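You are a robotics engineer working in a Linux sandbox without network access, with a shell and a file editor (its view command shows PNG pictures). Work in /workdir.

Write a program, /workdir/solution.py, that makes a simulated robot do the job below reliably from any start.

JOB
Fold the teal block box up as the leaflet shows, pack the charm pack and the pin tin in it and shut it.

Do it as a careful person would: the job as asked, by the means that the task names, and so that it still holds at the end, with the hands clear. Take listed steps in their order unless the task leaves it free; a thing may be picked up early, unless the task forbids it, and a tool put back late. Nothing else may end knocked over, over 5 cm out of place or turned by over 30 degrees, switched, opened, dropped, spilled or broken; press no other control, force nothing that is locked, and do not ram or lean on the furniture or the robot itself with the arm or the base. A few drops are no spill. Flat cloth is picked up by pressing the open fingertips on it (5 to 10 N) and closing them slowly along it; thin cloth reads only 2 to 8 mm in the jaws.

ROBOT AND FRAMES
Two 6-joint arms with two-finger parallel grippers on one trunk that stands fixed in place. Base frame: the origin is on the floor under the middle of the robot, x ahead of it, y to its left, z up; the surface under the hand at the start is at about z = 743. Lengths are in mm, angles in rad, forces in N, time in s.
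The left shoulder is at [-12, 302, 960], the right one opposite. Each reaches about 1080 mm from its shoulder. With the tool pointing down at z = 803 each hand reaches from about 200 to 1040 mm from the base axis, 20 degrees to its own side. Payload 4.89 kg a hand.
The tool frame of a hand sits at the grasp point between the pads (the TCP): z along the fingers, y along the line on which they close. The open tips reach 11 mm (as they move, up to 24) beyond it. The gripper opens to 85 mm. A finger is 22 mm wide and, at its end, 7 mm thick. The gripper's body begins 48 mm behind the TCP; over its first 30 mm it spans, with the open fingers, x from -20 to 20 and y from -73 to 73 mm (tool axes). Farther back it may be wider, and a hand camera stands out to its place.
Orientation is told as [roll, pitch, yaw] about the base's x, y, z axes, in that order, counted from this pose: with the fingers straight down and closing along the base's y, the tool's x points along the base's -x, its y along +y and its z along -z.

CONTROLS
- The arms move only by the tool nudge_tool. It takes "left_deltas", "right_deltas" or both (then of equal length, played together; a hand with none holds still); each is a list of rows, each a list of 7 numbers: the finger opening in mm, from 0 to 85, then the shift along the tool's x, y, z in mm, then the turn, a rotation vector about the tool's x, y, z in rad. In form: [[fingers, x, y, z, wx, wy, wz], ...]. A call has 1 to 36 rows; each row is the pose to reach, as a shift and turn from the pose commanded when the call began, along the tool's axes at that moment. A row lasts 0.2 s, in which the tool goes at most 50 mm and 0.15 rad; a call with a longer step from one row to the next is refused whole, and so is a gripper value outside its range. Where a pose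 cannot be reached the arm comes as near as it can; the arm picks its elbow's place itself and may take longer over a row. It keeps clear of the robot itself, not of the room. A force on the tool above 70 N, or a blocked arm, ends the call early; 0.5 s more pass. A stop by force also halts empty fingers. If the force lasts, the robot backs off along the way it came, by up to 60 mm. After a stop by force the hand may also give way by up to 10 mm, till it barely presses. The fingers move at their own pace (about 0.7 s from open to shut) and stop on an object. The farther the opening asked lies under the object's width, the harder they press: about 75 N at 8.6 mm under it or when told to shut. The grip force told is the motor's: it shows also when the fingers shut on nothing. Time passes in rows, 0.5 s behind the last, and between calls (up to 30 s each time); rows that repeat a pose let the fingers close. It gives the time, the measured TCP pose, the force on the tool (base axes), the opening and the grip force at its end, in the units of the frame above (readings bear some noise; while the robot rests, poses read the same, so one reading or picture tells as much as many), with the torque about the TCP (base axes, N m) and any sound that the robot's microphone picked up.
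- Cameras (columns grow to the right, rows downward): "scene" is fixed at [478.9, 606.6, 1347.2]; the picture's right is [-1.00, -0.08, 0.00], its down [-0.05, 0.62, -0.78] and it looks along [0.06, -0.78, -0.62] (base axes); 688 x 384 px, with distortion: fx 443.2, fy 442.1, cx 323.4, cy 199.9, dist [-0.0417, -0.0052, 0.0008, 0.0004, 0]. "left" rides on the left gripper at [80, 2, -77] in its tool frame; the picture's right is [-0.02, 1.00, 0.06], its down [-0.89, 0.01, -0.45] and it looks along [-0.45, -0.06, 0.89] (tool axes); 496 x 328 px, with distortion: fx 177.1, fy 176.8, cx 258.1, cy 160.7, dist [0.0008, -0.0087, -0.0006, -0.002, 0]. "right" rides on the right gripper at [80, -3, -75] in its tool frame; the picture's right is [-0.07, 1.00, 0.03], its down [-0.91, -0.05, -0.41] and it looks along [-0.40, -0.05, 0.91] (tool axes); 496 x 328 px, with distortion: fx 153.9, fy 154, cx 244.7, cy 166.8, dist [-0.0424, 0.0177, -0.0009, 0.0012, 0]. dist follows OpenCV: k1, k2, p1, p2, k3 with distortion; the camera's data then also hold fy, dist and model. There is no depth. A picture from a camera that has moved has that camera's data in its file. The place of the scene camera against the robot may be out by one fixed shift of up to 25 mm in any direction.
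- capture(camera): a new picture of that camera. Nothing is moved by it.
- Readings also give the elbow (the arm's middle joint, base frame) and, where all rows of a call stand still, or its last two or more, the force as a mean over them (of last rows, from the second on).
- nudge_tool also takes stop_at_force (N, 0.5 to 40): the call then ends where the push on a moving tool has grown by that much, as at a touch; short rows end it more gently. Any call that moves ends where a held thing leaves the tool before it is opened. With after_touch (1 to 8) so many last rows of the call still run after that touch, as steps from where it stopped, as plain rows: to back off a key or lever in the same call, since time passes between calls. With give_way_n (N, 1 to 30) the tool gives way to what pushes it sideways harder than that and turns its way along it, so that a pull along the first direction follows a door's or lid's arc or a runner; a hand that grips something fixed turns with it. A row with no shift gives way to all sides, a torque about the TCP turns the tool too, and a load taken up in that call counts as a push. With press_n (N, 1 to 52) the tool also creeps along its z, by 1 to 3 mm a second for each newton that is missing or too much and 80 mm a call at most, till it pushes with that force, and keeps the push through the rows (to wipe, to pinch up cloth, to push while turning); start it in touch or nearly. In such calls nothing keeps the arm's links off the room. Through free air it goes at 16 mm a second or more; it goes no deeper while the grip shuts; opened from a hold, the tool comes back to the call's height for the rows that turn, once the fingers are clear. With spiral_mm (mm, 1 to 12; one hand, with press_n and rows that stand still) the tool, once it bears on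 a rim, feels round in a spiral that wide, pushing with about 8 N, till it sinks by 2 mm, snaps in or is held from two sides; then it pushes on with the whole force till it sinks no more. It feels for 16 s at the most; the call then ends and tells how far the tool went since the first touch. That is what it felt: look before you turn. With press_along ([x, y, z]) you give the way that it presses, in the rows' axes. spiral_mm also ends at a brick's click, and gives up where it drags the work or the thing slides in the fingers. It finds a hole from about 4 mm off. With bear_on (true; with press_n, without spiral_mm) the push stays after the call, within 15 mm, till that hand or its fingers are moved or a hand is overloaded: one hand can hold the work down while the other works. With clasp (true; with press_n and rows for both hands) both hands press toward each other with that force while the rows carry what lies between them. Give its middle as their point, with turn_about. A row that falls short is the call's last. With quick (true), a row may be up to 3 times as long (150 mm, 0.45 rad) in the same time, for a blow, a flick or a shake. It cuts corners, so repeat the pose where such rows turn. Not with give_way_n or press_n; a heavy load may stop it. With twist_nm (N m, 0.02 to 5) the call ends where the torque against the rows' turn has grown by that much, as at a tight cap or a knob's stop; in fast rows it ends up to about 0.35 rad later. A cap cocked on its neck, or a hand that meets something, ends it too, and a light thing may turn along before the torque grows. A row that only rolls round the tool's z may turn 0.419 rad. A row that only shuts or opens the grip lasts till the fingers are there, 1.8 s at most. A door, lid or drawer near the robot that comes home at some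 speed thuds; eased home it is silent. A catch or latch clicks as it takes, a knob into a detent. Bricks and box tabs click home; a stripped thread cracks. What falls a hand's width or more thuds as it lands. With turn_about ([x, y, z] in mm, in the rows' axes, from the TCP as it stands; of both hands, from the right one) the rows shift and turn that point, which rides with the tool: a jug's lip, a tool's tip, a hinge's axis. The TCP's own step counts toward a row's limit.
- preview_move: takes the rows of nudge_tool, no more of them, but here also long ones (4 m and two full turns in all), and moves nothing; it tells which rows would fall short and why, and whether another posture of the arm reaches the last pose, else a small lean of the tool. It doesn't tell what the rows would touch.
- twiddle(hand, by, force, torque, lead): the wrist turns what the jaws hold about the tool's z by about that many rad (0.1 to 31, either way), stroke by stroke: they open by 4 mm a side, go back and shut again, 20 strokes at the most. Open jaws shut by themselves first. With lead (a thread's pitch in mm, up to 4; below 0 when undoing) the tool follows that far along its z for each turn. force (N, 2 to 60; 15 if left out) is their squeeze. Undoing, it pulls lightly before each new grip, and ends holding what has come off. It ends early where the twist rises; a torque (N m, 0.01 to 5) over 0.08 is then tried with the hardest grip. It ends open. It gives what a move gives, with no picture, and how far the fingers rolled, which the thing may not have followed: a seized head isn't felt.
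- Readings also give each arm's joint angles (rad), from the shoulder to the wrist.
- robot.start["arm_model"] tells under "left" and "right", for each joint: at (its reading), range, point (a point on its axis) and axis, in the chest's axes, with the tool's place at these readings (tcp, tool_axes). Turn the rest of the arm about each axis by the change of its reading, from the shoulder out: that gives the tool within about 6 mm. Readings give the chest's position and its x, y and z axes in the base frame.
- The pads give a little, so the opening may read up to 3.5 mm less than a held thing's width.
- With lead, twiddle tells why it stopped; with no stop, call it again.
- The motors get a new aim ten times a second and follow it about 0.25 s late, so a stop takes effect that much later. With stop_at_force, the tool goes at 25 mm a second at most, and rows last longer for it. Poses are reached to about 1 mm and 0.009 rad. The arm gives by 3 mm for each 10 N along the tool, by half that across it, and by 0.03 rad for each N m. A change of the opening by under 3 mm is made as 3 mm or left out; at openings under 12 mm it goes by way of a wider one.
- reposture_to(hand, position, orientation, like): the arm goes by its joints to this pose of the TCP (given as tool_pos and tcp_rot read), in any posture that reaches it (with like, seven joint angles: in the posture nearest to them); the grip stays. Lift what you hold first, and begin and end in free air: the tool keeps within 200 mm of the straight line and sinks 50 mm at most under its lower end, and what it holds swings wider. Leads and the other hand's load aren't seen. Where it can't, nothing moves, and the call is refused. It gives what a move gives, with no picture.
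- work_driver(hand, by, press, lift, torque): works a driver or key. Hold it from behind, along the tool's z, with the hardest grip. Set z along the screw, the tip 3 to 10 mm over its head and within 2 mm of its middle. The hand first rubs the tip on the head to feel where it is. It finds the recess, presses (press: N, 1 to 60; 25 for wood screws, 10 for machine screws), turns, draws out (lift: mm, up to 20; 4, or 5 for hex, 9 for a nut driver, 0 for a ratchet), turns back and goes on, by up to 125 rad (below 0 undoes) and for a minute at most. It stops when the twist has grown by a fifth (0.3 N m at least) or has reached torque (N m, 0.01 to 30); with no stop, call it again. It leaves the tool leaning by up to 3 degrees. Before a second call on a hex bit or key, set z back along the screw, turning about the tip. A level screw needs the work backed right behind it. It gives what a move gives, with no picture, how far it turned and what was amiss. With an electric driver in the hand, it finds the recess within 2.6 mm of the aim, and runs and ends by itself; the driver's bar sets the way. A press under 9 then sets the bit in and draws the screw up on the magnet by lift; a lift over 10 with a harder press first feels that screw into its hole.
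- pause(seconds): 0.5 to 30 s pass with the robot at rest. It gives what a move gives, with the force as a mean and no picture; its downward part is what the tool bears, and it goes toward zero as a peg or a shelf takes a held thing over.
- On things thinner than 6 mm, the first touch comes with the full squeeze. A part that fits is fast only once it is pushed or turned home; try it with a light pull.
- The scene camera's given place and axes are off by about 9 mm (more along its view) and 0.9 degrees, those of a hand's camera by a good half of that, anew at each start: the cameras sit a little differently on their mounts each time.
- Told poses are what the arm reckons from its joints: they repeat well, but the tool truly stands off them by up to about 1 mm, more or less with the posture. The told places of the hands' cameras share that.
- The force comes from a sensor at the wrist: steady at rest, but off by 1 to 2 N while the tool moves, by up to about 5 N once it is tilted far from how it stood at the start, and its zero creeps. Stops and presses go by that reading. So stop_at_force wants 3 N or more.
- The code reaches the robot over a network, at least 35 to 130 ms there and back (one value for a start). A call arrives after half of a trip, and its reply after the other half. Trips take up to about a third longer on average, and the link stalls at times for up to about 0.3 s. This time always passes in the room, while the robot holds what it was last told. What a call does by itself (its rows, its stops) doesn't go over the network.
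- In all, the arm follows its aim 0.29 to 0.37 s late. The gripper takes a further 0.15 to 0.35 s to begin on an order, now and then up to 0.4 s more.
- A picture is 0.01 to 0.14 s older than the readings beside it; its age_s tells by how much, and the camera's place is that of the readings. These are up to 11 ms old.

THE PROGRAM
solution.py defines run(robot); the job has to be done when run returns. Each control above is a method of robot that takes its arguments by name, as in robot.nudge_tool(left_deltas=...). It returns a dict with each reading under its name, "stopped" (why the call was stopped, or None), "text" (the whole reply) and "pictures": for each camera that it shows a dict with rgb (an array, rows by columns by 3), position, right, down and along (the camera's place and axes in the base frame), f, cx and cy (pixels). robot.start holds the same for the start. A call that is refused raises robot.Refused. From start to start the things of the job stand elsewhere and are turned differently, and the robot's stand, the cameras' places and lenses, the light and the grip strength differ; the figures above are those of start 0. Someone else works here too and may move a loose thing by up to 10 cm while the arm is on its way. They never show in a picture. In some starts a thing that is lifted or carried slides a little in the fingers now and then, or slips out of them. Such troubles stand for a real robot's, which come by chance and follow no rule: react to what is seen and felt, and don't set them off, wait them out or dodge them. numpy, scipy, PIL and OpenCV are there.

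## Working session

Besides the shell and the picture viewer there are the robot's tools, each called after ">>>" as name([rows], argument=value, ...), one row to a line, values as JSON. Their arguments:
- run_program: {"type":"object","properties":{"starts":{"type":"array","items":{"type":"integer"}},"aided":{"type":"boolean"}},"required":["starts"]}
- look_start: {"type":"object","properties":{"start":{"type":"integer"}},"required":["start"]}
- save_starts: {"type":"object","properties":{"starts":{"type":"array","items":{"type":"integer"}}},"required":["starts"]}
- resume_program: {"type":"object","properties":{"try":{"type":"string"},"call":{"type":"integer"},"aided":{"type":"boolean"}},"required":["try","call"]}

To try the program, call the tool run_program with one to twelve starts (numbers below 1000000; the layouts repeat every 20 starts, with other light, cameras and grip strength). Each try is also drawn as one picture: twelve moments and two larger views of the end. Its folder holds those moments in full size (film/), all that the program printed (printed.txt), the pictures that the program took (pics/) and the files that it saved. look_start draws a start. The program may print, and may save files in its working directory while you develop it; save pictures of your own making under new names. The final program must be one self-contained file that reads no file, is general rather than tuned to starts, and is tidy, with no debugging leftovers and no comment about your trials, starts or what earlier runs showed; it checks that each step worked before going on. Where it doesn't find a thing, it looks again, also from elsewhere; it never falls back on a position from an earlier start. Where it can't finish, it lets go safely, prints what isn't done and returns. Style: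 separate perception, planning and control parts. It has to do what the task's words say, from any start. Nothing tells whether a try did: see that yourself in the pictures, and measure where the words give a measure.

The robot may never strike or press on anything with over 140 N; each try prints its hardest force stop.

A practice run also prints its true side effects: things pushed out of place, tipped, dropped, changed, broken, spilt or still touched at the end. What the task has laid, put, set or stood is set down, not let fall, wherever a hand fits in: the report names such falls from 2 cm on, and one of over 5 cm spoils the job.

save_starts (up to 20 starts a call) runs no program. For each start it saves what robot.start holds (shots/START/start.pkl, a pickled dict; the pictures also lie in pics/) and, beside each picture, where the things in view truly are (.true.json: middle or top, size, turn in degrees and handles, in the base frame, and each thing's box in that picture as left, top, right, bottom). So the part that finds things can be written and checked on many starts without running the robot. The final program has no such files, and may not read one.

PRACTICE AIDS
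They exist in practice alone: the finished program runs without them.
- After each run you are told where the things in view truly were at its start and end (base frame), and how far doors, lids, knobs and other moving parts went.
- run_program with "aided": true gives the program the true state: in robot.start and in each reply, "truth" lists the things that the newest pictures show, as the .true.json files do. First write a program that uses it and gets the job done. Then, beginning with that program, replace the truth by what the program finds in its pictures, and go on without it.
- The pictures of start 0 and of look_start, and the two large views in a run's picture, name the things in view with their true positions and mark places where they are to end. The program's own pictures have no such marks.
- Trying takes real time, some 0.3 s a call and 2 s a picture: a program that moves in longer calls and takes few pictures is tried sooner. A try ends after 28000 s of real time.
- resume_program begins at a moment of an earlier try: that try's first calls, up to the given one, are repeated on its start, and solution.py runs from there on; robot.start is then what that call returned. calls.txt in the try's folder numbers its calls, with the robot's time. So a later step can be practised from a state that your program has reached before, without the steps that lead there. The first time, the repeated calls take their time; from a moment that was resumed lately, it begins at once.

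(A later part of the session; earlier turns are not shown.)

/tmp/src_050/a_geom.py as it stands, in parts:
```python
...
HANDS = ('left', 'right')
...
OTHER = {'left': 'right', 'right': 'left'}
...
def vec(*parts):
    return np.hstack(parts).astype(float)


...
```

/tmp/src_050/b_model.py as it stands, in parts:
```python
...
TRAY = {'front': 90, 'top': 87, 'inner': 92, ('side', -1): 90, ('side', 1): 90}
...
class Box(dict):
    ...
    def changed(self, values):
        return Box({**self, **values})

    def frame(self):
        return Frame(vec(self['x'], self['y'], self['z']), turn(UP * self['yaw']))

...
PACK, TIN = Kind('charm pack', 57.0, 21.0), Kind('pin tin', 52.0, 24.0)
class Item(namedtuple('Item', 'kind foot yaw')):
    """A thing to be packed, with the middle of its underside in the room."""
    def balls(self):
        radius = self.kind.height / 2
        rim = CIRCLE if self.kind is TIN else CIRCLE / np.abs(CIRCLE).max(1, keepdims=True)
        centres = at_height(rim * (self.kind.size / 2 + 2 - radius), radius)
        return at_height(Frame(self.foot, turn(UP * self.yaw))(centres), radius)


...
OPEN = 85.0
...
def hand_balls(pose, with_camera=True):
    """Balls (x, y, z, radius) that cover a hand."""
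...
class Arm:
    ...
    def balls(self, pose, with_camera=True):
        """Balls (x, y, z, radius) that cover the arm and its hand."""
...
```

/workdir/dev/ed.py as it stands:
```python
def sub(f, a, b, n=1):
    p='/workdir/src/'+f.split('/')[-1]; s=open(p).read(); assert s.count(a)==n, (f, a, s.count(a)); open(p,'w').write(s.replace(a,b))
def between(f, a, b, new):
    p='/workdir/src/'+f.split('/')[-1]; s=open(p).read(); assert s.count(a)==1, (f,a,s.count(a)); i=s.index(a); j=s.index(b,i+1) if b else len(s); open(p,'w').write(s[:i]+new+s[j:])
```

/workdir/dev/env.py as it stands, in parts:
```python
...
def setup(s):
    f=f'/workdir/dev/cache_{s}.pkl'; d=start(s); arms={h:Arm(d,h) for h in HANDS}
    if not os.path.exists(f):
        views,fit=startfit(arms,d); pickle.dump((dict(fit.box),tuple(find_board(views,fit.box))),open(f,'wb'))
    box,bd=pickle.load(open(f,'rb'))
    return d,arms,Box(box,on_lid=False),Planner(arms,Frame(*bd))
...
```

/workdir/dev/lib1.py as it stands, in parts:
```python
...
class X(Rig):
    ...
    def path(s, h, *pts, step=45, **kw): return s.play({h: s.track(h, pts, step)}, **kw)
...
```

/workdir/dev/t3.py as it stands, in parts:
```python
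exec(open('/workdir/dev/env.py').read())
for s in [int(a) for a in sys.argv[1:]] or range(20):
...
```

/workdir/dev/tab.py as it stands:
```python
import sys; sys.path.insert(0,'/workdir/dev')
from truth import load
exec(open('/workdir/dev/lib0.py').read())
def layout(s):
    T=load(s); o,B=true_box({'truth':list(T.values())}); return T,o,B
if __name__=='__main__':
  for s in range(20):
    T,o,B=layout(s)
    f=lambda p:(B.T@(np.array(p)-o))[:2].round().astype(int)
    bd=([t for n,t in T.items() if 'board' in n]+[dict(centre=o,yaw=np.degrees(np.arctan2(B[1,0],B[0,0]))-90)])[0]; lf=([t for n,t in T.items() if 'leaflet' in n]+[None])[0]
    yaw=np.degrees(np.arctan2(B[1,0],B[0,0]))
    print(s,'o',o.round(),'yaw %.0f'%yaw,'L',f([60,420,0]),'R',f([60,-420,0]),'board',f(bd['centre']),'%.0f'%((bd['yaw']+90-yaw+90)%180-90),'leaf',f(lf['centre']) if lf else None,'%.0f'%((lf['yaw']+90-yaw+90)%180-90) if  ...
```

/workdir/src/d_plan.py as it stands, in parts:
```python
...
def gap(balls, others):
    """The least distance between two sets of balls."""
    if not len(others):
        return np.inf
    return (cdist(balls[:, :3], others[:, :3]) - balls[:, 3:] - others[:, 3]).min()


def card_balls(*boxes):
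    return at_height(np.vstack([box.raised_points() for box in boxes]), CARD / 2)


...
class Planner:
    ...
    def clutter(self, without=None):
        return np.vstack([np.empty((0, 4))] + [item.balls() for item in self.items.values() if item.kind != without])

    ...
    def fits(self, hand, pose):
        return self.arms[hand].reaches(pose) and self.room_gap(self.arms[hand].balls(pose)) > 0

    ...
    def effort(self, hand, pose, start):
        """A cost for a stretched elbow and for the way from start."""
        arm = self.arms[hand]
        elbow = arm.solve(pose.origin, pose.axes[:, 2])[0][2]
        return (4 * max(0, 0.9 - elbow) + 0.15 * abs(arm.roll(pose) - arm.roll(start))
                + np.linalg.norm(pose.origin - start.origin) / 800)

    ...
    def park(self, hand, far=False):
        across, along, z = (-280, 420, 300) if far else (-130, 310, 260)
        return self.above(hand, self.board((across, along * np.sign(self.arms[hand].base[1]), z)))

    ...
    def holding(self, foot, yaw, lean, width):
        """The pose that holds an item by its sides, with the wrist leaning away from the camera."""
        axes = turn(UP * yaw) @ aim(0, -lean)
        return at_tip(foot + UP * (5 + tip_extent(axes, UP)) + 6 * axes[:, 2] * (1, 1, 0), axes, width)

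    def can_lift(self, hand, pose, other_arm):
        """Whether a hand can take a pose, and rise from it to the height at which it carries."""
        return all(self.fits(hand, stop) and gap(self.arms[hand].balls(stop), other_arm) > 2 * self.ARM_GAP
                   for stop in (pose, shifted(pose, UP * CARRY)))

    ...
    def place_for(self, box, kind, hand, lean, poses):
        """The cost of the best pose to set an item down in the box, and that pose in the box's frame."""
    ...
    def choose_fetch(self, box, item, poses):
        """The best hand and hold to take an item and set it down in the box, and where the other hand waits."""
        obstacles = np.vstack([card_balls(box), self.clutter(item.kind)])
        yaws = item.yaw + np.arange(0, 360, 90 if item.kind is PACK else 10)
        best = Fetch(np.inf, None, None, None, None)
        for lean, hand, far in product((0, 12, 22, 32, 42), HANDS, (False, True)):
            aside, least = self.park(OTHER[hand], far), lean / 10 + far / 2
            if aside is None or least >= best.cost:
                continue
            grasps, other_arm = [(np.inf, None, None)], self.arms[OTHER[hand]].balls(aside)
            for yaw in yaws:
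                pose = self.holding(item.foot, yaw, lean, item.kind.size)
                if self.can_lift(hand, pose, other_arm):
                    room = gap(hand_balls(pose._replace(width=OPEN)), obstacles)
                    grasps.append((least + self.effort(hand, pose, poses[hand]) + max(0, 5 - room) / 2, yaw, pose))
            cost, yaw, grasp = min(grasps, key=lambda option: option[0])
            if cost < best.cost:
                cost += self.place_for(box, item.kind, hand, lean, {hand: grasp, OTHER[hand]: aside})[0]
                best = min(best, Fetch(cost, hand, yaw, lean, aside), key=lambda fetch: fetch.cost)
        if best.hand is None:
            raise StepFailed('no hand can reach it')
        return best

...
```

```bash
cd /workdir && cat > /tmp/t.py <<'E'
exec(open('/workdir/dev/env.py').read())
s=int(sys.argv[1])
d,arms,box,P=setup(s); T,o,B=layout(s)
for k in (PACK,TIN): P.items[k]=Item(k,vec(T[k.name]['centre'][:2],box['z']),T[k.name]['yaw'] or 0)
box=box.changed({**TRAY,'back':7,'flap':55,('wing',1):92,('wing',-1):92,('side',1):89,('side',-1):89,**{('ear',a,b):90 for a in(1,-1) for b in (1,-1)}})
poses={h:P.park(h) for h in HANDS}
print(box.frame().origin,box['yaw'])
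for k in (PACK,TIN):
    item=P.items[k]; print(k.name,item.foot,item.yaw)
    obstacles = np.vstack([card_balls(box), P.clutter(item.kind)])
    for lean,hand,far in product((0,12,22,32,42),HANDS,(0,1)):
        aside=P.park(OTHER[hand],far); oa=arms[OTHER[hand]].balls(aside); g=[]; nr=0
        for yaw in item.yaw + np.arange(0, 360, 90 if item.kind is PACK else 10):
            pose=P.holding(item.foot,yaw,lean,k.size); nr+=P.fits(hand,pose)
            if P.can_lift(hand,pose,oa): g.append((P.effort(hand,pose,poses[hand]),gap(hand_balls(pose._replace(width=OPEN)), obstacles),yaw,pose))
        if g:
            e,r,y,p=min(g,key=lambda o:o[0]+max(0,5-o[1])/2)
            print('  ',lean,hand,far,'eff %.1f room %.0f yaw %.0f place %.1f'%(e,r,y,P.place_for(box,k,hand,lean,{hand:p,OTHER[hand]:aside})[0]))
        elif nr: print('  ',lean,hand,far,'fits only')
E
python3 /tmp/t.py 13
```

```text
[739.3 122.8 754.7] 31.711787884000373
charm pack [946.  -62.  754.7] 9.0
   42 left 0 fits only
   42 left 1 eff 2.8 room 52 yaw 9 place 1.1
pin tin [1020.    -8.   754.7] -93.0
   42 left 0 eff 3.2 room 6 yaw -33 place 0.4
   42 left 1 eff 3.2 room 6 yaw -33 place 0.4
   42 right 0 eff 2.5 room 27 yaw 37 place 2.4
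   42 right 1 eff 2.5 room 27 yaw 37 place 2.4
```

```bash
cd /workdir && grep -n "class Arm" -A62 src/d_plan.py | sed -n 1,75p; cat src/e_control.py | sed -n 60,134p
```

```text
            if lost and not self.laden and false_alarms < 4:
                done, false_alarms = done + int(lost[1]) - 1, false_alarms + 1
            elif stopped:
                return stopped
            else:
                done += self.ROWS
        return None

    def lines(self, paths, step):
        """Tracks of straight lines through paths of equal length, at most step to a row."""
        tracks = {hand: [self.aims[hand]] for hand in paths}
        for goals in zip(*paths.values()):
            starts = [track[-1] for track in tracks.values()]
            count = 1 + int(max(max(np.linalg.norm(goal.origin - start.origin) / step,
                                    np.linalg.norm(turn_between(start.axes, goal.axes)) / self.ROW_TURN)
                                for start, goal in zip(starts, goals)))
            for track, start, goal in zip(tracks.values(), starts, goals):
                track += [blend(start, goal, (row + 1) / count) for row in range(count)]
        return {hand: track[1:] for hand, track in tracks.items()}

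    def move_hands(self, paths, step=45.0):
        stopped = self.play(self.lines(paths, step))
        if stopped:
            raise StepFailed(stopped)

    def check_arrival(self, hands):
        if any(np.linalg.norm(self.pose(hand).origin - self.aims[hand].origin) > 12 for hand in hands):
            for hand in hands:
                self.resync(hand)
            raise StepFailed('an arm does not get where it should')

    def move(self, hand, poses, step=40.0):
        self.move_hands({hand: poses}, step)

    def feel(self, hand, poses, force, step=5.0):
        """Moves slowly till the push on the hand has grown by force. Gives whether it has."""
        return bool(self.play(self.lines({hand: poses}, step), stop_at_force=force))

    def press_down(self, hand, force, shift=0.0, **options):
        down = (-UP @ self.aims[hand].axes).tolist()
        self.play({hand: [shifted(self.aims[hand], shift)] * 4}, press_n=force, press_along=down, **options)
        self.resync(hand)

    def bear_down(self, hand, force):
        """Presses straight down and stays so. Gives the force that the hand has taken up."""
        free = self.force(hand)
        self.press_down(hand, force, bear_on=True)
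        self.press_down(hand, force, (self.force(hand) - free) * (self.GIVE, self.GIVE, 0), bear_on=True)
        return (self.force(hand) - free)[2]

    def rise(self, hand, by):
        self.move(hand, [shifted(self.aims[hand], UP * by)] * 2)
        self.resync(hand)

    def set_width(self, hand, width):
        self.laden = False
        self.play({hand: [self.aims[hand]._replace(width=width)]})
        self.laden = self.is_gripping(hand)

    def grip_lightly(self, hand, size):
        """Shuts the fingers in small steps till they press on a thing of about this size."""
        for width in np.arange(size + 7, size - 18, -3.05):
            self.set_width(hand, width)
            if self.is_gripping(hand, 12):
                break

    def set_down(self, hand, depth):
        """Lowers what a hand holds till it touches, and lets go of it."""
        self.feel(hand, [shifted(self.aims[hand], -UP * depth)], 4, step=3)
        self.set_width(hand, min(OPEN, self.pose(hand).width + 13))

    def is_gripping(self, hand, force=4):
        return self.reply[hand + '_grip_force'] > force and self.reply[hand + '_width'] > 1.5
```

```bash
cd /workdir && grep -n "class Arm" -A58 src/b_model.py; grep -n "^PACK\|^TIN\|^RIM\|^CARRY\|^HOVER\|^OVER_RIM\|^OPEN " src/*.py
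```

```text
166:class Arm:
167-    """The kinematics of one arm, elbow up. The left arm is worked out as a mirrored right one."""
168-
169-    REAL_JOINTS = [0, 1, 3, 4, 5, 6]
170-
171-    def __init__(self, start, hand):
172-        model = start['arm_model'][hand]
173-        base, shoulder, elbow, wrist, knee, flange = np.array(model['point'])[self.REAL_JOINTS]
174-        across, along = unit(shoulder - base), unit(vec(model['axis'][-1]))
175-        centre = flange + along * ((knee - flange) @ along)
176-        self.limits = np.array(model['range'])[self.REAL_JOINTS]
177-        self.mirror = vec(1, -np.sign(base[1]), 1)
178-        self.base = base + start['chest position']
179-        self.shoulder_offset, self.forearm_offset, self.wrist_offset = (
180-            (point - base) @ across for point in (shoulder, wrist, centre))
181-        self.upper = np.linalg.norm(np.cross(elbow - shoulder, across))
182-        self.fore = np.linalg.norm(wrist - elbow)
183-        self.link = np.linalg.norm(centre - knee)
184-        self.tool = np.linalg.norm(model['tcp'] - centre)
185-
186-    def solve(self, origin, along):
187-        """Joint angles 1 to 5, the arm's skeleton, and the tool's x with joint 6 at zero."""
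188-        along = along * self.mirror
189-        centre = (origin - self.base) * self.mirror - self.tool * along
190-        q1 = np.arctan2(centre[1], centre[0]) - np.arcsin(min(1, self.wrist_offset / np.hypot(*centre[:2])))
191-        ahead, across = vec(np.cos(q1), np.sin(q1), 0), vec(-np.sin(q1), np.cos(q1), 0)
192-        q5 = np.arccos(along @ across)
193-        pitch = np.arctan2(-along[2], along @ ahead)
194-        link = np.sin(pitch) * ahead + np.cos(pitch) * UP
195-        knee = centre - self.link * link
196-        span = (knee @ ahead) ** 2 + knee[2] ** 2
197-        q3 = np.arccos(np.clip((span - self.upper ** 2 - self.fore ** 2) / (2 * self.upper * self.fore), -1, 1))
198-        q2 = (np.arctan2(knee @ ahead, knee[2])
199-              - np.arctan2(self.fore * np.sin(q3), self.upper + self.fore * np.cos(q3)))
200-        elbow = self.upper * (np.sin(q2) * ahead + np.cos(q2) * UP)
201-        wrist = knee - (self.wrist_offset - self.forearm_offset) * across
202-        bones = [(self.shoulder_offset * across, elbow + self.shoulder_offset * across, 62),
203-                 (elbow + (self.shoulder_offset + 20) * across, elbow + self.forearm_offset * across, 62),
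204-                 (elbow + self.forearm_offset * across, wrist, 46),
205-                 (wrist - 22 * across, knee, 46),
206-                 (knee - 22 * link, centre, 46),
207-                 (centre - 28 * along, centre + 85 * along, 44)]
208-        bones = [(self.base + a * self.mirror, self.base + b * self.mirror, r) for a, b, r in bones]
209-        return vec(q1, q2, q3, q2 + q3 + np.pi / 2 - pitch, q5), bones, -link * self.mirror
210-
211-    def roll(self, pose):
212-        """How far the last joint is turned from the middle of its range, about the tool's z."""
213-        zero = self.solve(pose.origin, pose.axes[:, 2])[2]
214-        return np.arctan2(-zero @ pose.axes[:, 1], zero @ pose.axes[:, 0])
215-
216-    def rolled(self, origin, along, roll):
217-        """The tool's axes when it points along a direction with the last joint turned by roll."""
218-        x = turn(along * np.degrees(roll)) @ self.solve(origin, along)[2]
219-        return np.c_[x, np.cross(along, x), along]
220-
221-    def reaches(self, pose, margin=1.0):
222-        """Whether a pose lies well within the joints' ranges, with the elbow still bent."""
223-        joints = vec(self.solve(pose.origin, pose.axes[:, 2])[0], self.roll(pose))
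224-        return bool(np.all(joints > self.limits[:, 0] + margin * vec(0.1, 0.1, 0.32, 0.1, 0.1, 0.15))
src/b_model.py:12:RIM = WALL + CARD
src/b_model.py:121:PACK, TIN = Kind('charm pack', 57.0, 21.0), Kind('pin tin', 52.0, 24.0)
src/b_model.py:138:OPEN = 85.0
src/d_plan.py:4:HOVER, CARRY, OVER_RIM = 100.0, 78.0, 35.0
```

```bash
cd /workdir && cat > /tmp/e.py <<'E'
import sys; sys.path.insert(0,'dev')
from ed import *
D='src/d_plan.py'
sub(D,"        yaws = item.yaw + np.arange(0, 360, 90 if item.kind is PACK else 10)\n","        turns, skews = (range(0, 360, 90), (0, -14, 14)) if item.kind is PACK else (range(0, 360, 10), (0,))\n")
sub(D,'''            for yaw in yaws:
                pose = self.holding(item.foot, yaw, lean, item.kind.size)
                if self.can_lift(hand, pose, other_arm):
                    room = gap(hand_balls(pose._replace(width=OPEN)), obstacles)
                    grasps.append((least + self.effort(hand, pose, poses[hand]) + max(0, 5 - room) / 2, yaw, pose))
''','''            for yaw, skew in product(item.yaw + np.array(turns), skews):
                pose = self.holding(item.foot, yaw + skew, lean, item.kind.size)
                if self.can_lift(hand, pose, other_arm):
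                    room = gap(hand_balls(pose._replace(width=OPEN)), obstacles)
                    cost = least + abs(skew) / 7 + self.effort(hand, pose, poses[hand]) + max(0, 5 - room) / 2
                    grasps.append((cost, yaw + skew, pose))
''')
E
python3 /tmp/e.py && python3 dev/t3.py 13 7 16| cut -d'|' -f2-; cat /tmp/a.txt /tmp/b.txt | grep -o "lean[0-9]*" | sort | uniq -c; python3 dev/build.py
```

```text
 pin l lean42 c7.8 [ -0. -38.] | cha r lean22 c7.3 [ 0. 36.] | l 0 0 -15 1.6s 1.6s
 pin r lean32 c5.7 [37.  0.] | cha r lean0 c2.1 [-34.   0.] | l 0 15 -28 1.2s 1.8s
 pin r lean0 c1.9 [-34.  -0.] | cha r lean12 c3.1 [35.  0.] | l 0 15 -28 1.6s 1.6s
     30 lean0
      4 lean12
      1 lean22
      3 lean32
      2 lean42
```

>>> run_program(starts=[203,204,209,210,219,213,206,207], aided=true)

```text
start 203: the program ran to its end; ended at 512 s after 323 calls; force stops 0; side effects: none; picture: runs/054_start203/film.png
truly, at the start (base frame, mm): teal block box middle [669.0, 243.0, 752.0], turned 38.0 degrees; charm pack middle [778.0, -13.0, 760.0], turned -152.0 degrees; teal block box inside top [668.0, 244.0, 754.0], turned 38.0 degrees; pin tin middle [986.0, 73.0, 763.0], turned 17.0 degrees; teal block box back wall middle [600.0, 332.0, 752.0], turned to -0.0 degrees (shut 90.0, open 0.0); teal block box left back ear middle [515.0, 265.0, 752.0], turned to 0.0 degrees (shut 90.0, open 0.0); teal block box lid middle [533.0, 417.0, 752.0], turned to 0.0 degrees (shut 90.0, open 0.0); teal block box left lid wing middle [454.0, 360.0, 752.0], turned to 0.0 degrees (shut 90.0, open 0.0); teal block box right back ear middle [685.0, 398.0, 752.0], turned to 0.0 degrees (shut 90.0, open 0.0); teal block box right lid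 wing middle [608.0, 480.0, 752.0], turned to 0.0 degrees (shut 90.0, open 0.0); teal block box left side middle [584.0, 176.0, 752.0], turned to -0.0 degrees (shut 90.0, open 0.0); teal block box lid flap middle [470.0, 499.0, 752.0], turned to 0.0 degrees (shut 90.0, open 0.0); purple-edged project board middle [713.0, 241.0, 746.0], turned -53.0 degrees; teal block box right side middle [755.0, 309.0, 752.0], turned to -0.0 degrees (shut 90.0, open 0.0); teal block box left front ear middle [654.0, 88.0, 752.0], turned to -0.0 degrees (shut 90.0, open 0.0); teal block box front wall middle [739.0, 153.0, 752.0], turned to -0.0 degrees (shut 90.0, open 0.0)
truly, at the end (base frame, mm): teal block box middle [662.0, 243.0, 752.0], turned 38.0 degrees; charm pack middle [778.0, -13.0, 760.0], turned -152.0 degrees; teal block box inside top [661.0, 244.0, 754.0], turned 38.0 degrees; pin tin middle [685.0, 215.0, 766.0], turned 23.0 degrees; teal block box wall top middle [714.0, 177.0, 805.0], turned to 93.5 degrees (shut 90.0, open 0.0); teal block box front wall middle [716.0, 174.0, 779.0], turned to 89.5 degrees (shut 90.0, open 0.0); teal block box inner wall middle [711.0, 180.0, 779.0], turned to 85.7 degrees (shut 90.0, open 0.0); teal block box left side middle [598.0, 193.0, 779.0], turned to 90.1 degrees (shut 90.0, open 0.0); purple-edged project board middle [713.0, 241.0, 746.0], turned -53.0 degrees; teal block box right side middle [727.0, 293.0, 779.0], turned to 90.2 degrees (shut 90.0, open 0.0); teal block box left back ear middle [572.0, 274.0, 779.0], turned to 97.0 degrees (shut 90.0, open 0.0); teal block box right back ear middle [655.0, 338.0, 779.0], turned to 97.5 degrees (shut 90.0, open 0.0); teal block box back wall middle [593.0, 332.0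, 755.0], turned to 5.9 degrees (shut 90.0, open 0.0)
truly, parts that move: teal block box back wall turns from 90 (shut) to 0 (open) degrees: -0 at the start, -0.3 to 90.7 on the way, 5.9 at the end; teal block box left back ear turns from 90 (shut) to 0 (open) degrees: 0 at the start, -78.8 to 167.7 on the way, 97 at the end; teal block box lid turns from 90 (shut) to 0 (open) degrees: 0 at the start, -1.5 to 9.5 on the way, -0.9 at the end; teal block box left lid wing turns from 90 (shut) to 0 (open) degrees: 0 at the start, 0 to 172 on the way, 96.8 at the end; teal block box right back ear turns from 90 (shut) to 0 (open) degrees: 0 at the start, -78.9 to 168.1 on the way, 97.5 at the end; teal block box right lid wing turns from 90 (shut) to 0 (open) degrees: 0 at the start, 0 to 172 on the way, 96.9 at the end; teal block box left side turns from 90 (shut) to 0 (open) degrees: -0 at the start, -0 to 162.1 on the way, 90.1 at the end; teal block box lid flap turns from 90 (shut) to 0 (open) degrees: 0 at the start, 0 to 104.2 on the way, 52.8 at the end
step 12 failed: stopped in row 4 (left hand): the held thing left the tool; the commanded pose is now the measured o
step 13 failed: stopped in row 8 (right hand): the arm was blocked; the commanded pose is now the measured one
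step 13 failed: stopped in row 2 (right hand): the arm was blocked (forearm on something outside); the commanded pos
step 13 failed: stopped in row 2 (right hand): the arm was blocked (forearm on something outside); the commanded pos
GAVE UP pack the second item
t=512 calls=323 real=876

start 204: the program ran to its end; ended at 541 s after 350 calls; force stops 0; side effects: none; picture: runs/054_start204/film.png
truly, at the start (base frame, mm): teal block box middle [724.0, 28.0, 741.0], turned 10.0 degrees; charm pack middle [825.0, -290.0, 749.0], turned -15.0 degrees; teal block box inside top [724.0, 30.0, 742.0], turned 10.0 degrees; pin tin middle [859.0, -159.0, 752.0], turned 29.0 degrees; teal block box left back ear middle [598.0, 119.0, 741.0], turned to 0.0 degrees (shut 90.0, open 0.0); teal block box left lid wing middle [588.0, 232.0, 741.0], turned to 0.0 degrees (shut 90.0, open 0.0); teal block box left side middle [618.0, 9.0, 741.0], turned to -0.0 degrees (shut 90.0, open 0.0); teal block box back wall middle [704.0, 140.0, 741.0], turned to -0.0 degrees (shut 90.0, open 0.0); teal block box lid middle [684.0, 246.0, 741.0], turned to 0.0 degrees (shut 90.0, open 0.0); teal block box left front ear middle [638.0, -102.0, 741.0], turned to -0.0 degrees (shut 90.0, open 0.0); purple-edged project board middle [721.0, 30.0, 735.0], turned -87.0 degrees; teal block box inner wall middle [755.0, -142.0, 741.0], turned to -0.0 degrees (shut 90.0, open 0.0); teal block box wall top middle [750.0, -113.0, 741.0], turned to -0.0 degrees (shut 90.0, open 0.0); teal block box lid flap middle [666.0, 347.0, 741.0], turned to 0.0 degrees (shut 90.0, open 0.0); teal block box front wall middle [745.0, -83.0, 741.0], turned to -0.0 degrees (shut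 90.0, open 0.0); teal block box right back ear middle [810.0, 158.0, 741.0], turned to 0.0 degrees (shut 90.0, open 0.0)
truly, at the end (base frame, mm): teal block box middle [734.0, 14.0, 741.0], turned 0.0 degrees; teal block box wall top middle [733.0, -70.0, 794.0], turned to 93.3 degrees (shut 90.0, open 0.0); teal block box front wall middle [733.0, -73.0, 768.0], turned to 89.5 degrees (shut 90.0, open 0.0); teal block box back wall middle [734.0, 101.0, 768.0], turned to 87.8 degrees (shut 90.0, open 0.0); teal block box inner wall middle [733.0, -66.0, 767.0], turned to 85.9 degrees (shut 90.0, open 0.0); teal block box left back ear middle [682.0, 98.0, 767.0], turned to 89.5 degrees (shut 90.0, open 0.0); teal block box lid flap middle [733.0, -61.0, 765.0], turned to 85.2 degrees (shut 90.0, open 0.0); teal block box lid middle [734.0, 21.0, 791.0], turned to 94.5 degrees (shut 90.0, open 0.0); teal block box left lid wing middle [659.0, 19.0, 770.0], turned to 97.0 degrees (shut 90.0, open 0.0); teal block box left side middle [652.0, 14.0, 768.0], turned to 90.2 degrees (shut 90.0, open 0.0); purple-edged project board middle [722.0, 31.0, 735.0], turned -87.0 degrees; teal block box right side middle [815.0, 13.0, 768.0], turned to 89.9 degrees (shut 90.0, open 0.0); block box leaflet middle [1047.0, -41.0, 863.0], turned -89.0 degrees
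truly, parts that move: teal block box left back ear turns from 90 (shut) to 0 (open) degrees: 0 at the start, -78.9 to 168 on the way, 89.5 at the end; teal block box left lid wing turns from 90 (shut) to 0 (open) degrees: 0 at the start, 0 to 172 on the way, 97 at the end; teal block box left side turns from 90 (shut) to 0 (open) degrees: -0 at the start, -0 to 162 on the way, 90.2 at the end; teal block box back wall turns from 90 (shut) to 0 (open) degrees: -0 at the start, -2.6 to 90.5 on the way, 87.8 at the end; teal block box lid turns from 90 (shut) to 0 (open) degrees: 0 at the start, -1.7 to 94.5 on the way, 94.5 at the end; teal block box left front ear turns from 90 (shut) to 0 (open) degrees: -0 at the start, -78.9 to 168.1 on the way, 89.6 at the end; teal block box inner wall turns from 90 (shut) to 0 (open) degrees: -0 at the start, -0 to 109.5 on the way, 85.9 at the end; teal block box wall top turns from 90 (shut) to 0 (open) degrees: -0 at the start, -0 to 95 on the way, 93.3 at the end
ALL DONE
t=541 calls=350 real=975

start 209: the program ran to its end; ended at 570 s after 383 calls; force stops 1, the hardest at 70 N; side effects: none; picture: runs/054_start209/film.png
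truly, at the start (base frame, mm): teal block box middle [453.0, -28.0, 744.0], turned 19.0 degrees; charm pack middle [459.0, -380.0, 753.0], turned 66.0 degrees; teal block box inside top [453.0, -27.0, 746.0], turned 19.0 degrees; pin tin middle [341.0, -381.0, 755.0], turned 85.0 degrees; teal block box right side middle [556.0, 6.0, 744.0], turned to -0.0 degrees (shut 90.0, open 0.0); teal block box right back ear middle [519.0, 113.0, 744.0], turned to 0.0 degrees (shut 90.0, open 0.0); purple-edged project board middle [455.0, -23.0, 738.0], turned -90.0 degrees; teal block box right front ear middle [592.0, -100.0, 744.0], turned to -0.0 degrees (shut 90.0, open 0.0); teal block box back wall middle [417.0, 79.0, 744.0], turned to -0.0 degrees (shut 90.0, open 0.0); block box leaflet middle [779.0, -117.0, 866.0], turned -95.0 degrees; teal block box front wall middle [489.0, -136.0, 744.0], turned to -0.0 degrees (shut 90.0, open 0.0); teal block box right lid wing middle [474.0, 216.0, 744.0], turned to 0.0 degrees (shut 90.0, open 0.0); teal block box wall top middle [499.0, -164.0, 744.0], turned to -0.0 degrees (shut 90.0, open 0.0); teal block box lid middle [382.0, 181.0, 744.0], turned to -0.0 degrees (shut 90.0, open 0.0); teal block box left side middle [351.0, -63.0, 744.0], turned to -0.0 degrees (shut 90.0, open 0.0); teal block box inner wall middle [508.0, -192.0, 744.0], turned to -0.0 degrees (shut 90.0, open 0.0)
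truly, at the end (base frame, mm): teal block box wall top middle [485.0, -110.0, 797.0], turned to 90.1 degrees (shut 90.0, open 0.0); teal block box back wall middle [433.0, 52.0, 771.0], turned to 89.3 degrees (shut 90.0, open 0.0); teal block box front wall middle [486.0, -113.0, 771.0], turned to 89.5 degrees (shut 90.0, open 0.0); teal block box inner wall middle [484.0, -106.0, 771.0], turned to 89.1 degrees (shut 90.0, open 0.0); teal block box lid flap middle [482.0, -103.0, 769.0], turned to 87.0 degrees (shut 90.0, open 0.0); teal block box lid middle [457.0, -25.0, 794.0], turned to 93.1 degrees (shut 90.0, open 0.0); teal block box left side middle [381.0, -55.0, 771.0], turned to 89.6 degrees (shut 90.0, open 0.0); teal block box left lid wing middle [387.0, -50.0, 773.0], turned to 96.8 degrees (shut 90.0, open 0.0); teal block box right side middle [537.0, -5.0, 771.0], turned to 89.5 degrees (shut 90.0, open 0.0); purple-edged project board middle [457.0, -23.0, 738.0], turned -90.0 degrees; block box leaflet middle [779.0, -117.0, 866.0], turned -95.0 degrees
truly, parts that move: teal block box right side turns from 90 (shut) to 0 (open) degrees: -0 at the start, -0 to 161.9 on the way, 89.5 at the end; teal block box right back ear turns from 90 (shut) to 0 (open) degrees: 0 at the start, -78.9 to 167.7 on the way, 89.6 at the end; teal block box right front ear turns from 90 (shut) to 0 (open) degrees: -0 at the start, -78.9 to 166.6 on the way, 89.6 at the end; teal block box back wall turns from 90 (shut) to 0 (open) degrees: -0 at the start, -1.3 to 90.5 on the way, 89.3 at the end; teal block box front wall turns from 90 (shut) to 0 (open) degrees: -0 at the start, -0 to 90.5 on the way, 89.5 at the end; teal block box right lid wing turns from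 90 (shut) to 0 (open) degrees: 0 at the start, 0 to 172 on the way, 97 at the end; teal block box wall top turns from 90 (shut) to 0 (open) degrees: -0 at the start, -0 to 90.5 on the way, 90.1 at the end; teal block box lid turns from 90 (shut) to 0 (open) degrees: -0 at the start, -1.7 to 93.1 on the way, 93.1 at the end
step 7 failed: the tabs do not click home
ALL DONE
t=570 calls=383 real=975

start 210: the program ran to its end; ended at 557 s after 347 calls; force stops 0; side effects: none; picture: runs/054_start210/film.png
truly, at the start (base frame, mm): teal block box middle [730.0, 186.0, 753.0], turned 37.0 degrees; charm pack middle [751.0, -103.0, 762.0], turned 174.0 degrees; teal block box inside top [729.0, 187.0, 755.0], turned 37.0 degrees; pin tin middle [881.0, -150.0, 764.0], turned 164.0 degrees; teal block box right lid wing middle [673.0, 424.0, 753.0], turned to 0.0 degrees (shut 90.0, open 0.0); teal block box lid middle [597.0, 362.0, 753.0], turned to 0.0 degrees (shut 90.0, open 0.0); teal block box lid flap middle [534.0, 444.0, 753.0], turned to 0.0 degrees (shut 90.0, open 0.0); teal block box back wall middle [662.0, 276.0, 753.0], turned to -0.0 degrees (shut 90.0, open 0.0); teal block box right back ear middle [749.0, 341.0, 753.0], turned to 0.0 degrees (shut 90.0, open 0.0); teal block box left lid wing middle [517.0, 306.0, 753.0], turned to 0.0 degrees (shut 90.0, open 0.0); teal block box left back ear middle [576.0, 210.0, 753.0], turned to 0.0 degrees (shut 90.0, open 0.0); teal block box right side middle [817.0, 251.0, 753.0], turned to -0.0 degrees (shut 90.0, open 0.0); purple-edged project board middle [733.0, 184.0, 747.0], turned -58.0 degrees; teal block box left front ear middle [712.0, 31.0, 753.0], turned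 to -0.0 degrees (shut 90.0, open 0.0); teal block box left side middle [644.0, 120.0, 753.0], turned to -0.0 degrees (shut 90.0, open 0.0)
truly, at the end (base frame, mm): teal block box middle [732.0, 173.0, 753.0], turned 36.0 degrees; teal block box inside top [731.0, 175.0, 755.0], turned 36.0 degrees; teal block box wall top middle [781.0, 105.0, 806.0], turned to 93.5 degrees (shut 90.0, open 0.0); teal block box front wall middle [782.0, 103.0, 780.0], turned to 89.5 degrees (shut 90.0, open 0.0); teal block box left front ear middle [738.0, 75.0, 780.0], turned to 89.6 degrees (shut 90.0, open 0.0); teal block box back wall middle [681.0, 245.0, 780.0], turned to 87.8 degrees (shut 90.0, open 0.0); teal block box inner wall middle [778.0, 108.0, 780.0], turned to 85.7 degrees (shut 90.0, open 0.0); teal block box lid flap middle [776.0, 112.0, 778.0], turned to 85.2 degrees (shut 90.0, open 0.0); teal block box left back ear middle [641.0, 211.0, 780.0], turned to 89.5 degrees (shut 90.0, open 0.0); teal block box lid middle [728.0, 179.0, 803.0], turned to 94.5 degrees (shut 90.0, open 0.0); teal block box left side middle [666.0, 126.0, 780.0], turned to 90.1 degrees (shut 90.0, open 0.0); teal block box left lid wing middle [669.0, 134.0, 782.0], turned to 97.0 degrees (shut 90.0, open 0.0); teal block box right side middle [798.0, 221.0, 780.0], turned to 89.9 degrees (shut 90.0, open 0.0); purple-edged project board middle [735.0, 185.0, 747.0], turned -58.0 degrees; block box leaflet middle [1079.0, 221.0, 876.0], turned -61.0 degrees
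truly, parts that move: teal block box right lid wing turns from 90 (shut) to 0 (open) degrees: 0 at the start, 0 to 172 on the way, 97 at the end; teal block box lid turns from 90 (shut) to 0 (open) degrees: 0 at the start, -1.6 to 94.6 on the way, 94.5 at the end; teal block box lid flap turns from 90 (shut) to 0 (open) degrees: 0 at the start, 0 to 109.1 on the way, 85.2 at the end; teal block box back wall turns from 90 (shut) to 0 (open) degrees: -0 at the start, -0.6 to 90.5 on the way, 87.8 at the end; teal block box right back ear turns from 90 (shut) to 0 (open) degrees: 0 at the start, -78.9 to 167.8 on the way, 97.2 at the end; teal block box left lid wing turns from 90 (shut) to 0 (open) degrees: 0 at the start, 0 to 172 on the way, 97 at the end; teal block box left back ear turns from 90 (shut) to 0 (open) degrees: 0 at the start, -78.9 to 167.4 on the way, 89.5 at the end; teal block box right side turns from 90 (shut) to 0 (open) degrees: -0 at the start, -0 to 162 on the way, 89.9 at the end
ALL DONE
t=557 calls=347 real=969

start 219: the program ran to its end; ended at 590 s after 397 calls; force stops 0; side effects: none; picture: runs/054_start219/film.png
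truly, at the start (base frame, mm): teal block box middle [723.0, 76.0, 749.0], turned -3.0 degrees; charm pack middle [799.0, -296.0, 757.0], turned 170.0 degrees; teal block box inside top [724.0, 78.0, 751.0], turned -3.0 degrees; pin tin middle [763.0, -180.0, 760.0], turned 139.0 degrees; teal block box left back ear middle [621.0, 194.0, 749.0], turned to 0.0 degrees (shut 90.0, open 0.0); teal block box back wall middle [729.0, 190.0, 749.0], turned to -0.0 degrees (shut 90.0, open 0.0); teal block box left lid wing middle [637.0, 306.0, 749.0], turned to 0.0 degrees (shut 90.0, open 0.0); teal block box lid middle [735.0, 297.0, 749.0], turned to 0.0 degrees (shut 90.0, open 0.0); teal block box left side middle [615.0, 82.0, 749.0], turned to -0.0 degrees (shut 90.0, open 0.0); purple-edged project board middle [720.0, 81.0, 743.0], turned -84.0 degrees; teal block box inner wall middle [715.0, -96.0, 749.0], turned to 0.0 degrees (shut 90.0, open 0.0); teal block box right back ear middle [837.0, 183.0, 749.0], turned to 0.0 degrees (shut 90.0, open 0.0); teal block box right lid wing middle [832.0, 296.0, 749.0], turned to 0.0 degrees (shut 90.0, open 0.0); teal block box left front ear middle [610.0, -31.0, 749.0], turned to -0.0 degrees (shut 90.0, open 0.0); teal block box lid flap middle [740.0, 401.0, 749.0], turned to 0.0 degrees (shut 90.0, open 0.0); teal block box wall top middle [716.0, -67.0, 749.0], turned to -0.0 degrees (shut 90.0, open 0.0)
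truly, at the end (base frame, mm): teal block box middle [738.0, 55.0, 749.0], turned -10.0 degrees; teal block box wall top middle [724.0, -27.0, 803.0], turned to 90.2 degrees (shut 90.0, open 0.0); teal block box left back ear middle [701.0, 146.0, 776.0], turned to 89.5 degrees (shut 90.0, open 0.0); teal block box front wall middle [723.0, -31.0, 776.0], turned to 89.5 degrees (shut 90.0, open 0.0); teal block box inner wall middle [724.0, -24.0, 776.0], turned to 89.0 degrees (shut 90.0, open 0.0); teal block box back wall middle [753.0, 141.0, 776.0], turned to 87.8 degrees (shut 90.0, open 0.0); teal block box lid flap middle [725.0, -19.0, 774.0], turned to 85.3 degrees (shut 90.0, open 0.0); teal block box lid middle [739.0, 62.0, 799.0], turned to 94.5 degrees (shut 90.0, open 0.0); teal block box left lid wing middle [665.0, 72.0, 779.0], turned to 95.5 degrees (shut 90.0, open 0.0); teal block box left side middle [657.0, 69.0, 776.0], turned to 89.7 degrees (shut 90.0, open 0.0); purple-edged project board middle [724.0, 82.0, 743.0], turned -84.0 degrees; teal block box right side middle [818.0, 41.0, 776.0], turned to 89.7 degrees (shut 90.0, open 0.0); teal block box right lid wing middle [812.0, 47.0, 779.0], turned to 95.5 degrees (shut 90.0, open 0.0); block box leaflet middle [1095.0, 14.0, 872.0], turned -85.0 degrees
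truly, parts that move: teal block box left back ear turns from 90 (shut) to 0 (open) degrees: 0 at the start, -78.9 to 170.2 on the way, 89.5 at the end; teal block box back wall turns from 90 (shut) to 0 (open) degrees: -0 at the start, -2.8 to 90.5 on the way, 87.8 at the end; teal block box left lid wing turns from 90 (shut) to 0 (open) degrees: 0 at the start, 0 to 172 on the way, 95.5 at the end; teal block box lid turns from 90 (shut) to 0 (open) degrees: 0 at the start, -1.8 to 94.6 on the way, 94.5 at the end; teal block box left side turns from 90 (shut) to 0 (open) degrees: -0 at the start, -0 to 162 on the way, 89.7 at the end; teal block box inner wall turns from 90 (shut) to 0 (open) degrees: 0 at the start, 0 to 107.9 on the way, 89 at the end; teal block box right back ear turns from 90 (shut) to 0 (open) degrees: 0 at the start, -78.9 to 167.7 on the way, 89.5 at the end; teal block box right lid wing turns from 90 (shut) to 0 (open) degrees: 0 at the start, 0 to 172 on the way, 95.5 at the end
step 7 failed: the tabs do not click home
step 14 failed: the lid does not stay down
ALL DONE
t=590 calls=397 real=977

start 213: the program ran to its end; ended at 546 s after 347 calls; force stops 0; side effects: none; picture: runs/054_start213/film.png
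truly, at the start (base frame, mm): teal block box middle [735.0, 121.0, 754.0], turned 32.0 degrees; charm pack middle [946.0, -62.0, 762.0], turned 9.0 degrees; teal block box inside top [734.0, 123.0, 756.0], turned 32.0 degrees; pin tin middle [1020.0, -8.0, 765.0], turned -93.0 degrees; teal block box lid middle [619.0, 309.0, 754.0], turned to 0.0 degrees (shut 90.0, open 0.0); teal block box left lid wing middle [534.0, 261.0, 754.0], turned to 0.0 degrees (shut 90.0, open 0.0); teal block box lid flap middle [564.0, 397.0, 754.0], turned to 0.0 degrees (shut 90.0, open 0.0); teal block box back wall middle [675.0, 218.0, 754.0], turned to -0.0 degrees (shut 90.0, open 0.0); teal block box right lid wing middle [700.0, 364.0, 754.0], turned to 0.0 degrees (shut 90.0, open 0.0); teal block box left back ear middle [584.0, 160.0, 754.0], turned to 0.0 degrees (shut 90.0, open 0.0); teal block box left front ear middle [703.0, -31.0, 754.0], turned to -0.0 degrees (shut 90.0, open 0.0); teal block box right back ear middle [768.0, 274.0, 754.0], turned to 0.0 degrees (shut 90.0, open 0.0); purple-edged project board middle [728.0, 178.0, 748.0], turned -53.0 degrees; teal block box left side middle [643.0, 64.0, 754.0], turned to -0.0 degrees (shut 90.0, open 0.0); teal block box right side middle [827.0, 178.0, 754.0], turned to -0.0 degrees (shut 90.0, open 0.0); teal block box front wall middle [795.0, 25.0, 754.0], turned to -0.0 degrees (shut 90.0, open 0.0)
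truly, at the end (base frame, mm): teal block box middle [738.0, 114.0, 754.0], turned 29.0 degrees; teal block box wall top middle [779.0, 41.0, 807.0], turned to 93.3 degrees (shut 90.0, open 0.0); teal block box lid flap middle [775.0, 48.0, 793.0], turned to 89.3 degrees (shut 90.0, open 0.0); teal block box front wall middle [780.0, 38.0, 781.0], turned to 89.5 degrees (shut 90.0, open 0.0); teal block box inner wall middle [777.0, 44.0, 781.0], turned to 85.9 degrees (shut 90.0, open 0.0); teal block box left back ear middle [651.0, 161.0, 781.0], turned to 89.5 degrees (shut 90.0, open 0.0); teal block box back wall middle [694.0, 190.0, 781.0], turned to 87.5 degrees (shut 90.0, open 0.0); teal block box lid middle [734.0, 120.0, 811.0], turned to 89.9 degrees (shut 90.0, open 0.0); teal block box left lid wing middle [671.0, 80.0, 791.0], turned to 96.9 degrees (shut 90.0, open 0.0); purple-edged project board middle [729.0, 179.0, 748.0], turned -53.0 degrees; teal block box left side middle [667.0, 74.0, 781.0], turned to 89.9 degrees (shut 90.0, open 0.0); teal block box right side middle [809.0, 154.0, 781.0], turned to 89.9 degrees (shut 90.0, open 0.0); block box leaflet middle [1054.0, 272.0, 877.0], turned -52.0 degrees
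truly, parts that move: teal block box lid turns from 90 (shut) to 0 (open) degrees: 0 at the start, -1.7 to 89.9 on the way, 89.9 at the end; teal block box left lid wing turns from 90 (shut) to 0 (open) degrees: 0 at the start, 0 to 172 on the way, 96.9 at the end; teal block box lid flap turns from 90 (shut) to 0 (open) degrees: 0 at the start, 0 to 108 on the way, 89.3 at the end; teal block box back wall turns from 90 (shut) to 0 (open) degrees: -0 at the start, -1.3 to 90.5 on the way, 87.5 at the end; teal block box right lid wing turns from 90 (shut) to 0 (open) degrees: 0 at the start, 0 to 172 on the way, 97 at the end; teal block box left back ear turns from 90 (shut) to 0 (open) degrees: 0 at the start, -78.8 to 166.8 on the way, 89.5 at the end; teal block box left front ear turns from 90 (shut) to 0 (open) degrees: -0 at the start, -78.8 to 167 on the way, 89.6 at the end; teal block box right back ear turns from 90 (shut) to 0 (open) degrees: 0 at the start, -78.9 to 166.3 on the way, 90 at the end
ALL DONE
t=546 calls=347 real=937

start 206: the program ran to its end; ended at 544 s after 361 calls; force stops 0; side effects: none; picture: runs/054_start206/film.png
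truly, at the start (base frame, mm): teal block box middle [692.0, 136.0, 759.0], turned 41.0 degrees; charm pack middle [902.0, -16.0, 768.0], turned 112.0 degrees; teal block box inside top [691.0, 137.0, 760.0], turned 41.0 degrees; pin tin middle [987.0, -62.0, 770.0], turned -91.0 degrees; teal block box right back ear middle [700.0, 292.0, 759.0], turned to 0.0 degrees (shut 90.0, open 0.0); teal block box right lid wing middle [619.0, 370.0, 759.0], turned to 0.0 degrees (shut 90.0, open 0.0); teal block box back wall middle [618.0, 221.0, 759.0], turned to -0.0 degrees (shut 90.0, open 0.0); teal block box right side middle [774.0, 207.0, 759.0], turned to -0.0 degrees (shut 90.0, open 0.0); teal block box lid middle [548.0, 303.0, 759.0], turned to 0.0 degrees (shut 90.0, open 0.0); purple-edged project board middle [784.0, 117.0, 753.0], turned -51.0 degrees; teal block box left back ear middle [537.0, 150.0, 759.0], turned to 0.0 degrees (shut 90.0, open 0.0); teal block box lid flap middle [480.0, 381.0, 759.0], turned to -0.0 degrees (shut 90.0, open 0.0); teal block box left lid wing middle [471.0, 242.0, 759.0], turned to 0.0 degrees (shut 90.0, open 0.0); teal block box right front ear middle [848.0, 121.0, 759.0], turned to -0.0 degrees (shut 90.0, open 0.0); teal block box left side middle [611.0, 65.0, 759.0], turned to -0.0 degrees (shut 90.0, open 0.0); teal block box front wall middle [766.0, 50.0, 759.0], turned to -0.0 degrees (shut 90.0, open 0.0)
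truly, at the end (base frame, mm): teal block box middle [695.0, 129.0, 759.0], turned 39.0 degrees; teal block box inside top [694.0, 131.0, 760.0], turned 39.0 degrees; teal block box wall top middle [748.0, 64.0, 812.0], turned to 93.1 degrees (shut 90.0, open 0.0); teal block box front wall middle [750.0, 62.0, 786.0], turned to 89.5 degrees (shut 90.0, open 0.0); teal block box back wall middle [640.0, 197.0, 786.0], turned to 87.8 degrees (shut 90.0, open 0.0); teal block box inner wall middle [745.0, 67.0, 785.0], turned to 86.1 degrees (shut 90.0, open 0.0); teal block box lid flap middle [742.0, 71.0, 783.0], turned to 85.2 degrees (shut 90.0, open 0.0); teal block box left back ear middle [602.0, 161.0, 786.0], turned to 89.5 degrees (shut 90.0, open 0.0); teal block box lid middle [691.0, 135.0, 809.0], turned to 94.5 degrees (shut 90.0, open 0.0); purple-edged project board middle [786.0, 117.0, 753.0], turned -52.0 degrees; teal block box left lid wing middle [634.0, 86.0, 788.0], turned to 96.3 degrees (shut 90.0, open 0.0); teal block box left side middle [632.0, 78.0, 786.0], turned to 89.8 degrees (shut 90.0, open 0.0); teal block box right side middle [758.0, 181.0, 786.0], turned to 89.8 degrees (shut 90.0, open 0.0)
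truly, parts that move: teal block box right back ear turns from 90 (shut) to 0 (open) degrees: 0 at the start, -78.9 to 167.8 on the way, 90.1 at the end; teal block box right lid wing turns from 90 (shut) to 0 (open) degrees: 0 at the start, 0 to 172 on the way, 96.4 at the end; teal block box back wall turns from 90 (shut) to 0 (open) degrees: -0 at the start, -1 to 90.5 on the way, 87.8 at the end; teal block box right side turns from 90 (shut) to 0 (open) degrees: -0 at the start, -0 to 161.9 on the way, 89.8 at the end; teal block box lid turns from 90 (shut) to 0 (open) degrees: 0 at the start, -1.8 to 94.5 on the way, 94.5 at the end; teal block box left back ear turns from 90 (shut) to 0 (open) degrees: 0 at the start, -78.9 to 167.6 on the way, 89.5 at the end; teal block box lid flap turns from 90 (shut) to 0 (open) degrees: -0 at the start, -1.1 to 119 on the way, 85.2 at the end; teal block box left lid wing turns from 90 (shut) to 0 (open) degrees: 0 at the start, -0.2 to 172 on the way, 96.3 at the end
ALL DONE
t=544 calls=361 real=922

start 207: the program ran to its end; ended at 512 s after 342 calls; force stops 0; side effects: kit tin was dropped, not set down; pin tin was let fall 6 cm into its place; picture: runs/054_start207/film.png
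truly, at the start (base frame, mm): teal block box middle [703.0, 215.0, 745.0], turned 55.0 degrees; charm pack middle [824.0, -142.0, 754.0], turned -31.0 degrees; teal block box inside top [702.0, 216.0, 746.0], turned 55.0 degrees; pin tin middle [969.0, 2.0, 756.0], turned 8.0 degrees; teal block box right back ear middle [672.0, 368.0, 745.0], turned to 0.0 degrees (shut 90.0, open 0.0); teal block box right lid wing middle [574.0, 423.0, 745.0], turned to 0.0 degrees (shut 90.0, open 0.0); teal block box back wall middle [610.0, 279.0, 745.0], turned to -0.0 degrees (shut 90.0, open 0.0); teal block box right side middle [765.0, 304.0, 745.0], turned to -0.0 degrees (shut 90.0, open 0.0); teal block box lid middle [521.0, 341.0, 745.0], turned to 0.0 degrees (shut 90.0, open 0.0); purple-edged project board middle [700.0, 218.0, 739.0], turned -51.0 degrees; block box leaflet middle [970.0, 429.0, 867.0], turned -46.0 degrees; teal block box lid flap middle [437.0, 400.0, 745.0], turned to 0.0 degrees (shut 90.0, open 0.0); teal block box left back ear middle [549.0, 190.0, 745.0], turned to 0.0 degrees (shut 90.0, open 0.0); teal block box left lid wing middle [463.0, 263.0, 745.0], turned to 0.0 degrees (shut 90.0, open 0.0); teal block box right front ear middle [857.0, 239.0, 745.0], turned to -0.0 degrees (shut 90.0, open 0.0); teal block box left side middle [641.0, 126.0, 745.0], turned to -0.0 degrees (shut 90.0, open 0.0)
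truly, at the end (base frame, mm): teal block box middle [711.0, 218.0, 745.0], turned 54.0 degrees; charm pack middle [825.0, -142.0, 754.0], turned -31.0 degrees; teal block box inside top [709.0, 219.0, 746.0], turned 54.0 degrees; pin tin middle [964.0, -1.0, 756.0], turned 8.0 degrees; teal block box wall top middle [779.0, 170.0, 798.0], turned to 93.2 degrees (shut 90.0, open 0.0); teal block box front wall middle [781.0, 168.0, 771.0], turned to 89.5 degrees (shut 90.0, open 0.0); teal block box inner wall middle [775.0, 172.0, 771.0], turned to 86.0 degrees (shut 90.0, open 0.0); teal block box left side middle [663.0, 152.0, 771.0], turned to 90.0 degrees (shut 90.0, open 0.0); teal block box right side middle [758.0, 285.0, 771.0], turned to 89.9 degrees (shut 90.0, open 0.0); purple-edged project board middle [703.0, 219.0, 739.0], turned -52.0 degrees; teal block box left back ear middle [611.0, 225.0, 771.0], turned to 87.2 degrees (shut 90.0, open 0.0); block box leaflet middle [970.0, 429.0, 867.0], turned -46.0 degrees; teal block box right back ear middle [674.0, 309.0, 771.0], turned to 91.6 degrees (shut 90.0, open 0.0); pattern binder middle [1386.0, 129.0, 904.0], turned -42.0 degrees
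truly, parts that move: teal block box right back ear turns from 90 (shut) to 0 (open) degrees: 0 at the start, -78.9 to 167.9 on the way, 91.6 at the end; teal block box right lid wing turns from 90 (shut) to 0 (open) degrees: 0 at the start, 0 to 172 on the way, 97.3 at the end; teal block box back wall turns from 90 (shut) to 0 (open) degrees: -0 at the start, -1.1 to 90.5 on the way, 8.7 at the end; teal block box right side turns from 90 (shut) to 0 (open) degrees: -0 at the start, -0 to 162 on the way, 89.9 at the end; teal block box lid turns from 90 (shut) to 0 (open) degrees: 0 at the start, -1.7 to 10.2 on the way, -0.8 at the end; teal block box lid flap turns from 90 (shut) to 0 (open) degrees: 0 at the start, 0 to 101.9 on the way, 50.8 at the end; teal block box left back ear turns from 90 (shut) to 0 (open) degrees: 0 at the start, -78.9 to 166.8 on the way, 87.2 at the end; teal block box left lid wing turns from 90 (shut) to 0 (open) degrees: 0 at the start, 0 to 172 on the way, 97 at the end
step 5 failed: the ear still stands out
step 12 failed: stopped in row 1 (left hand): the held thing left the tool; the commanded pose is now the measured o
step 12 failed: stopped in row 2 (left hand): the held thing left the tool; the commanded pose is now the measured o
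step 12 failed: stopped in row 2 (left hand): the held thing left the tool; the commanded pose is now the measured o
GAVE UP pack the first of the two items
t=512 calls=342 real=883
```

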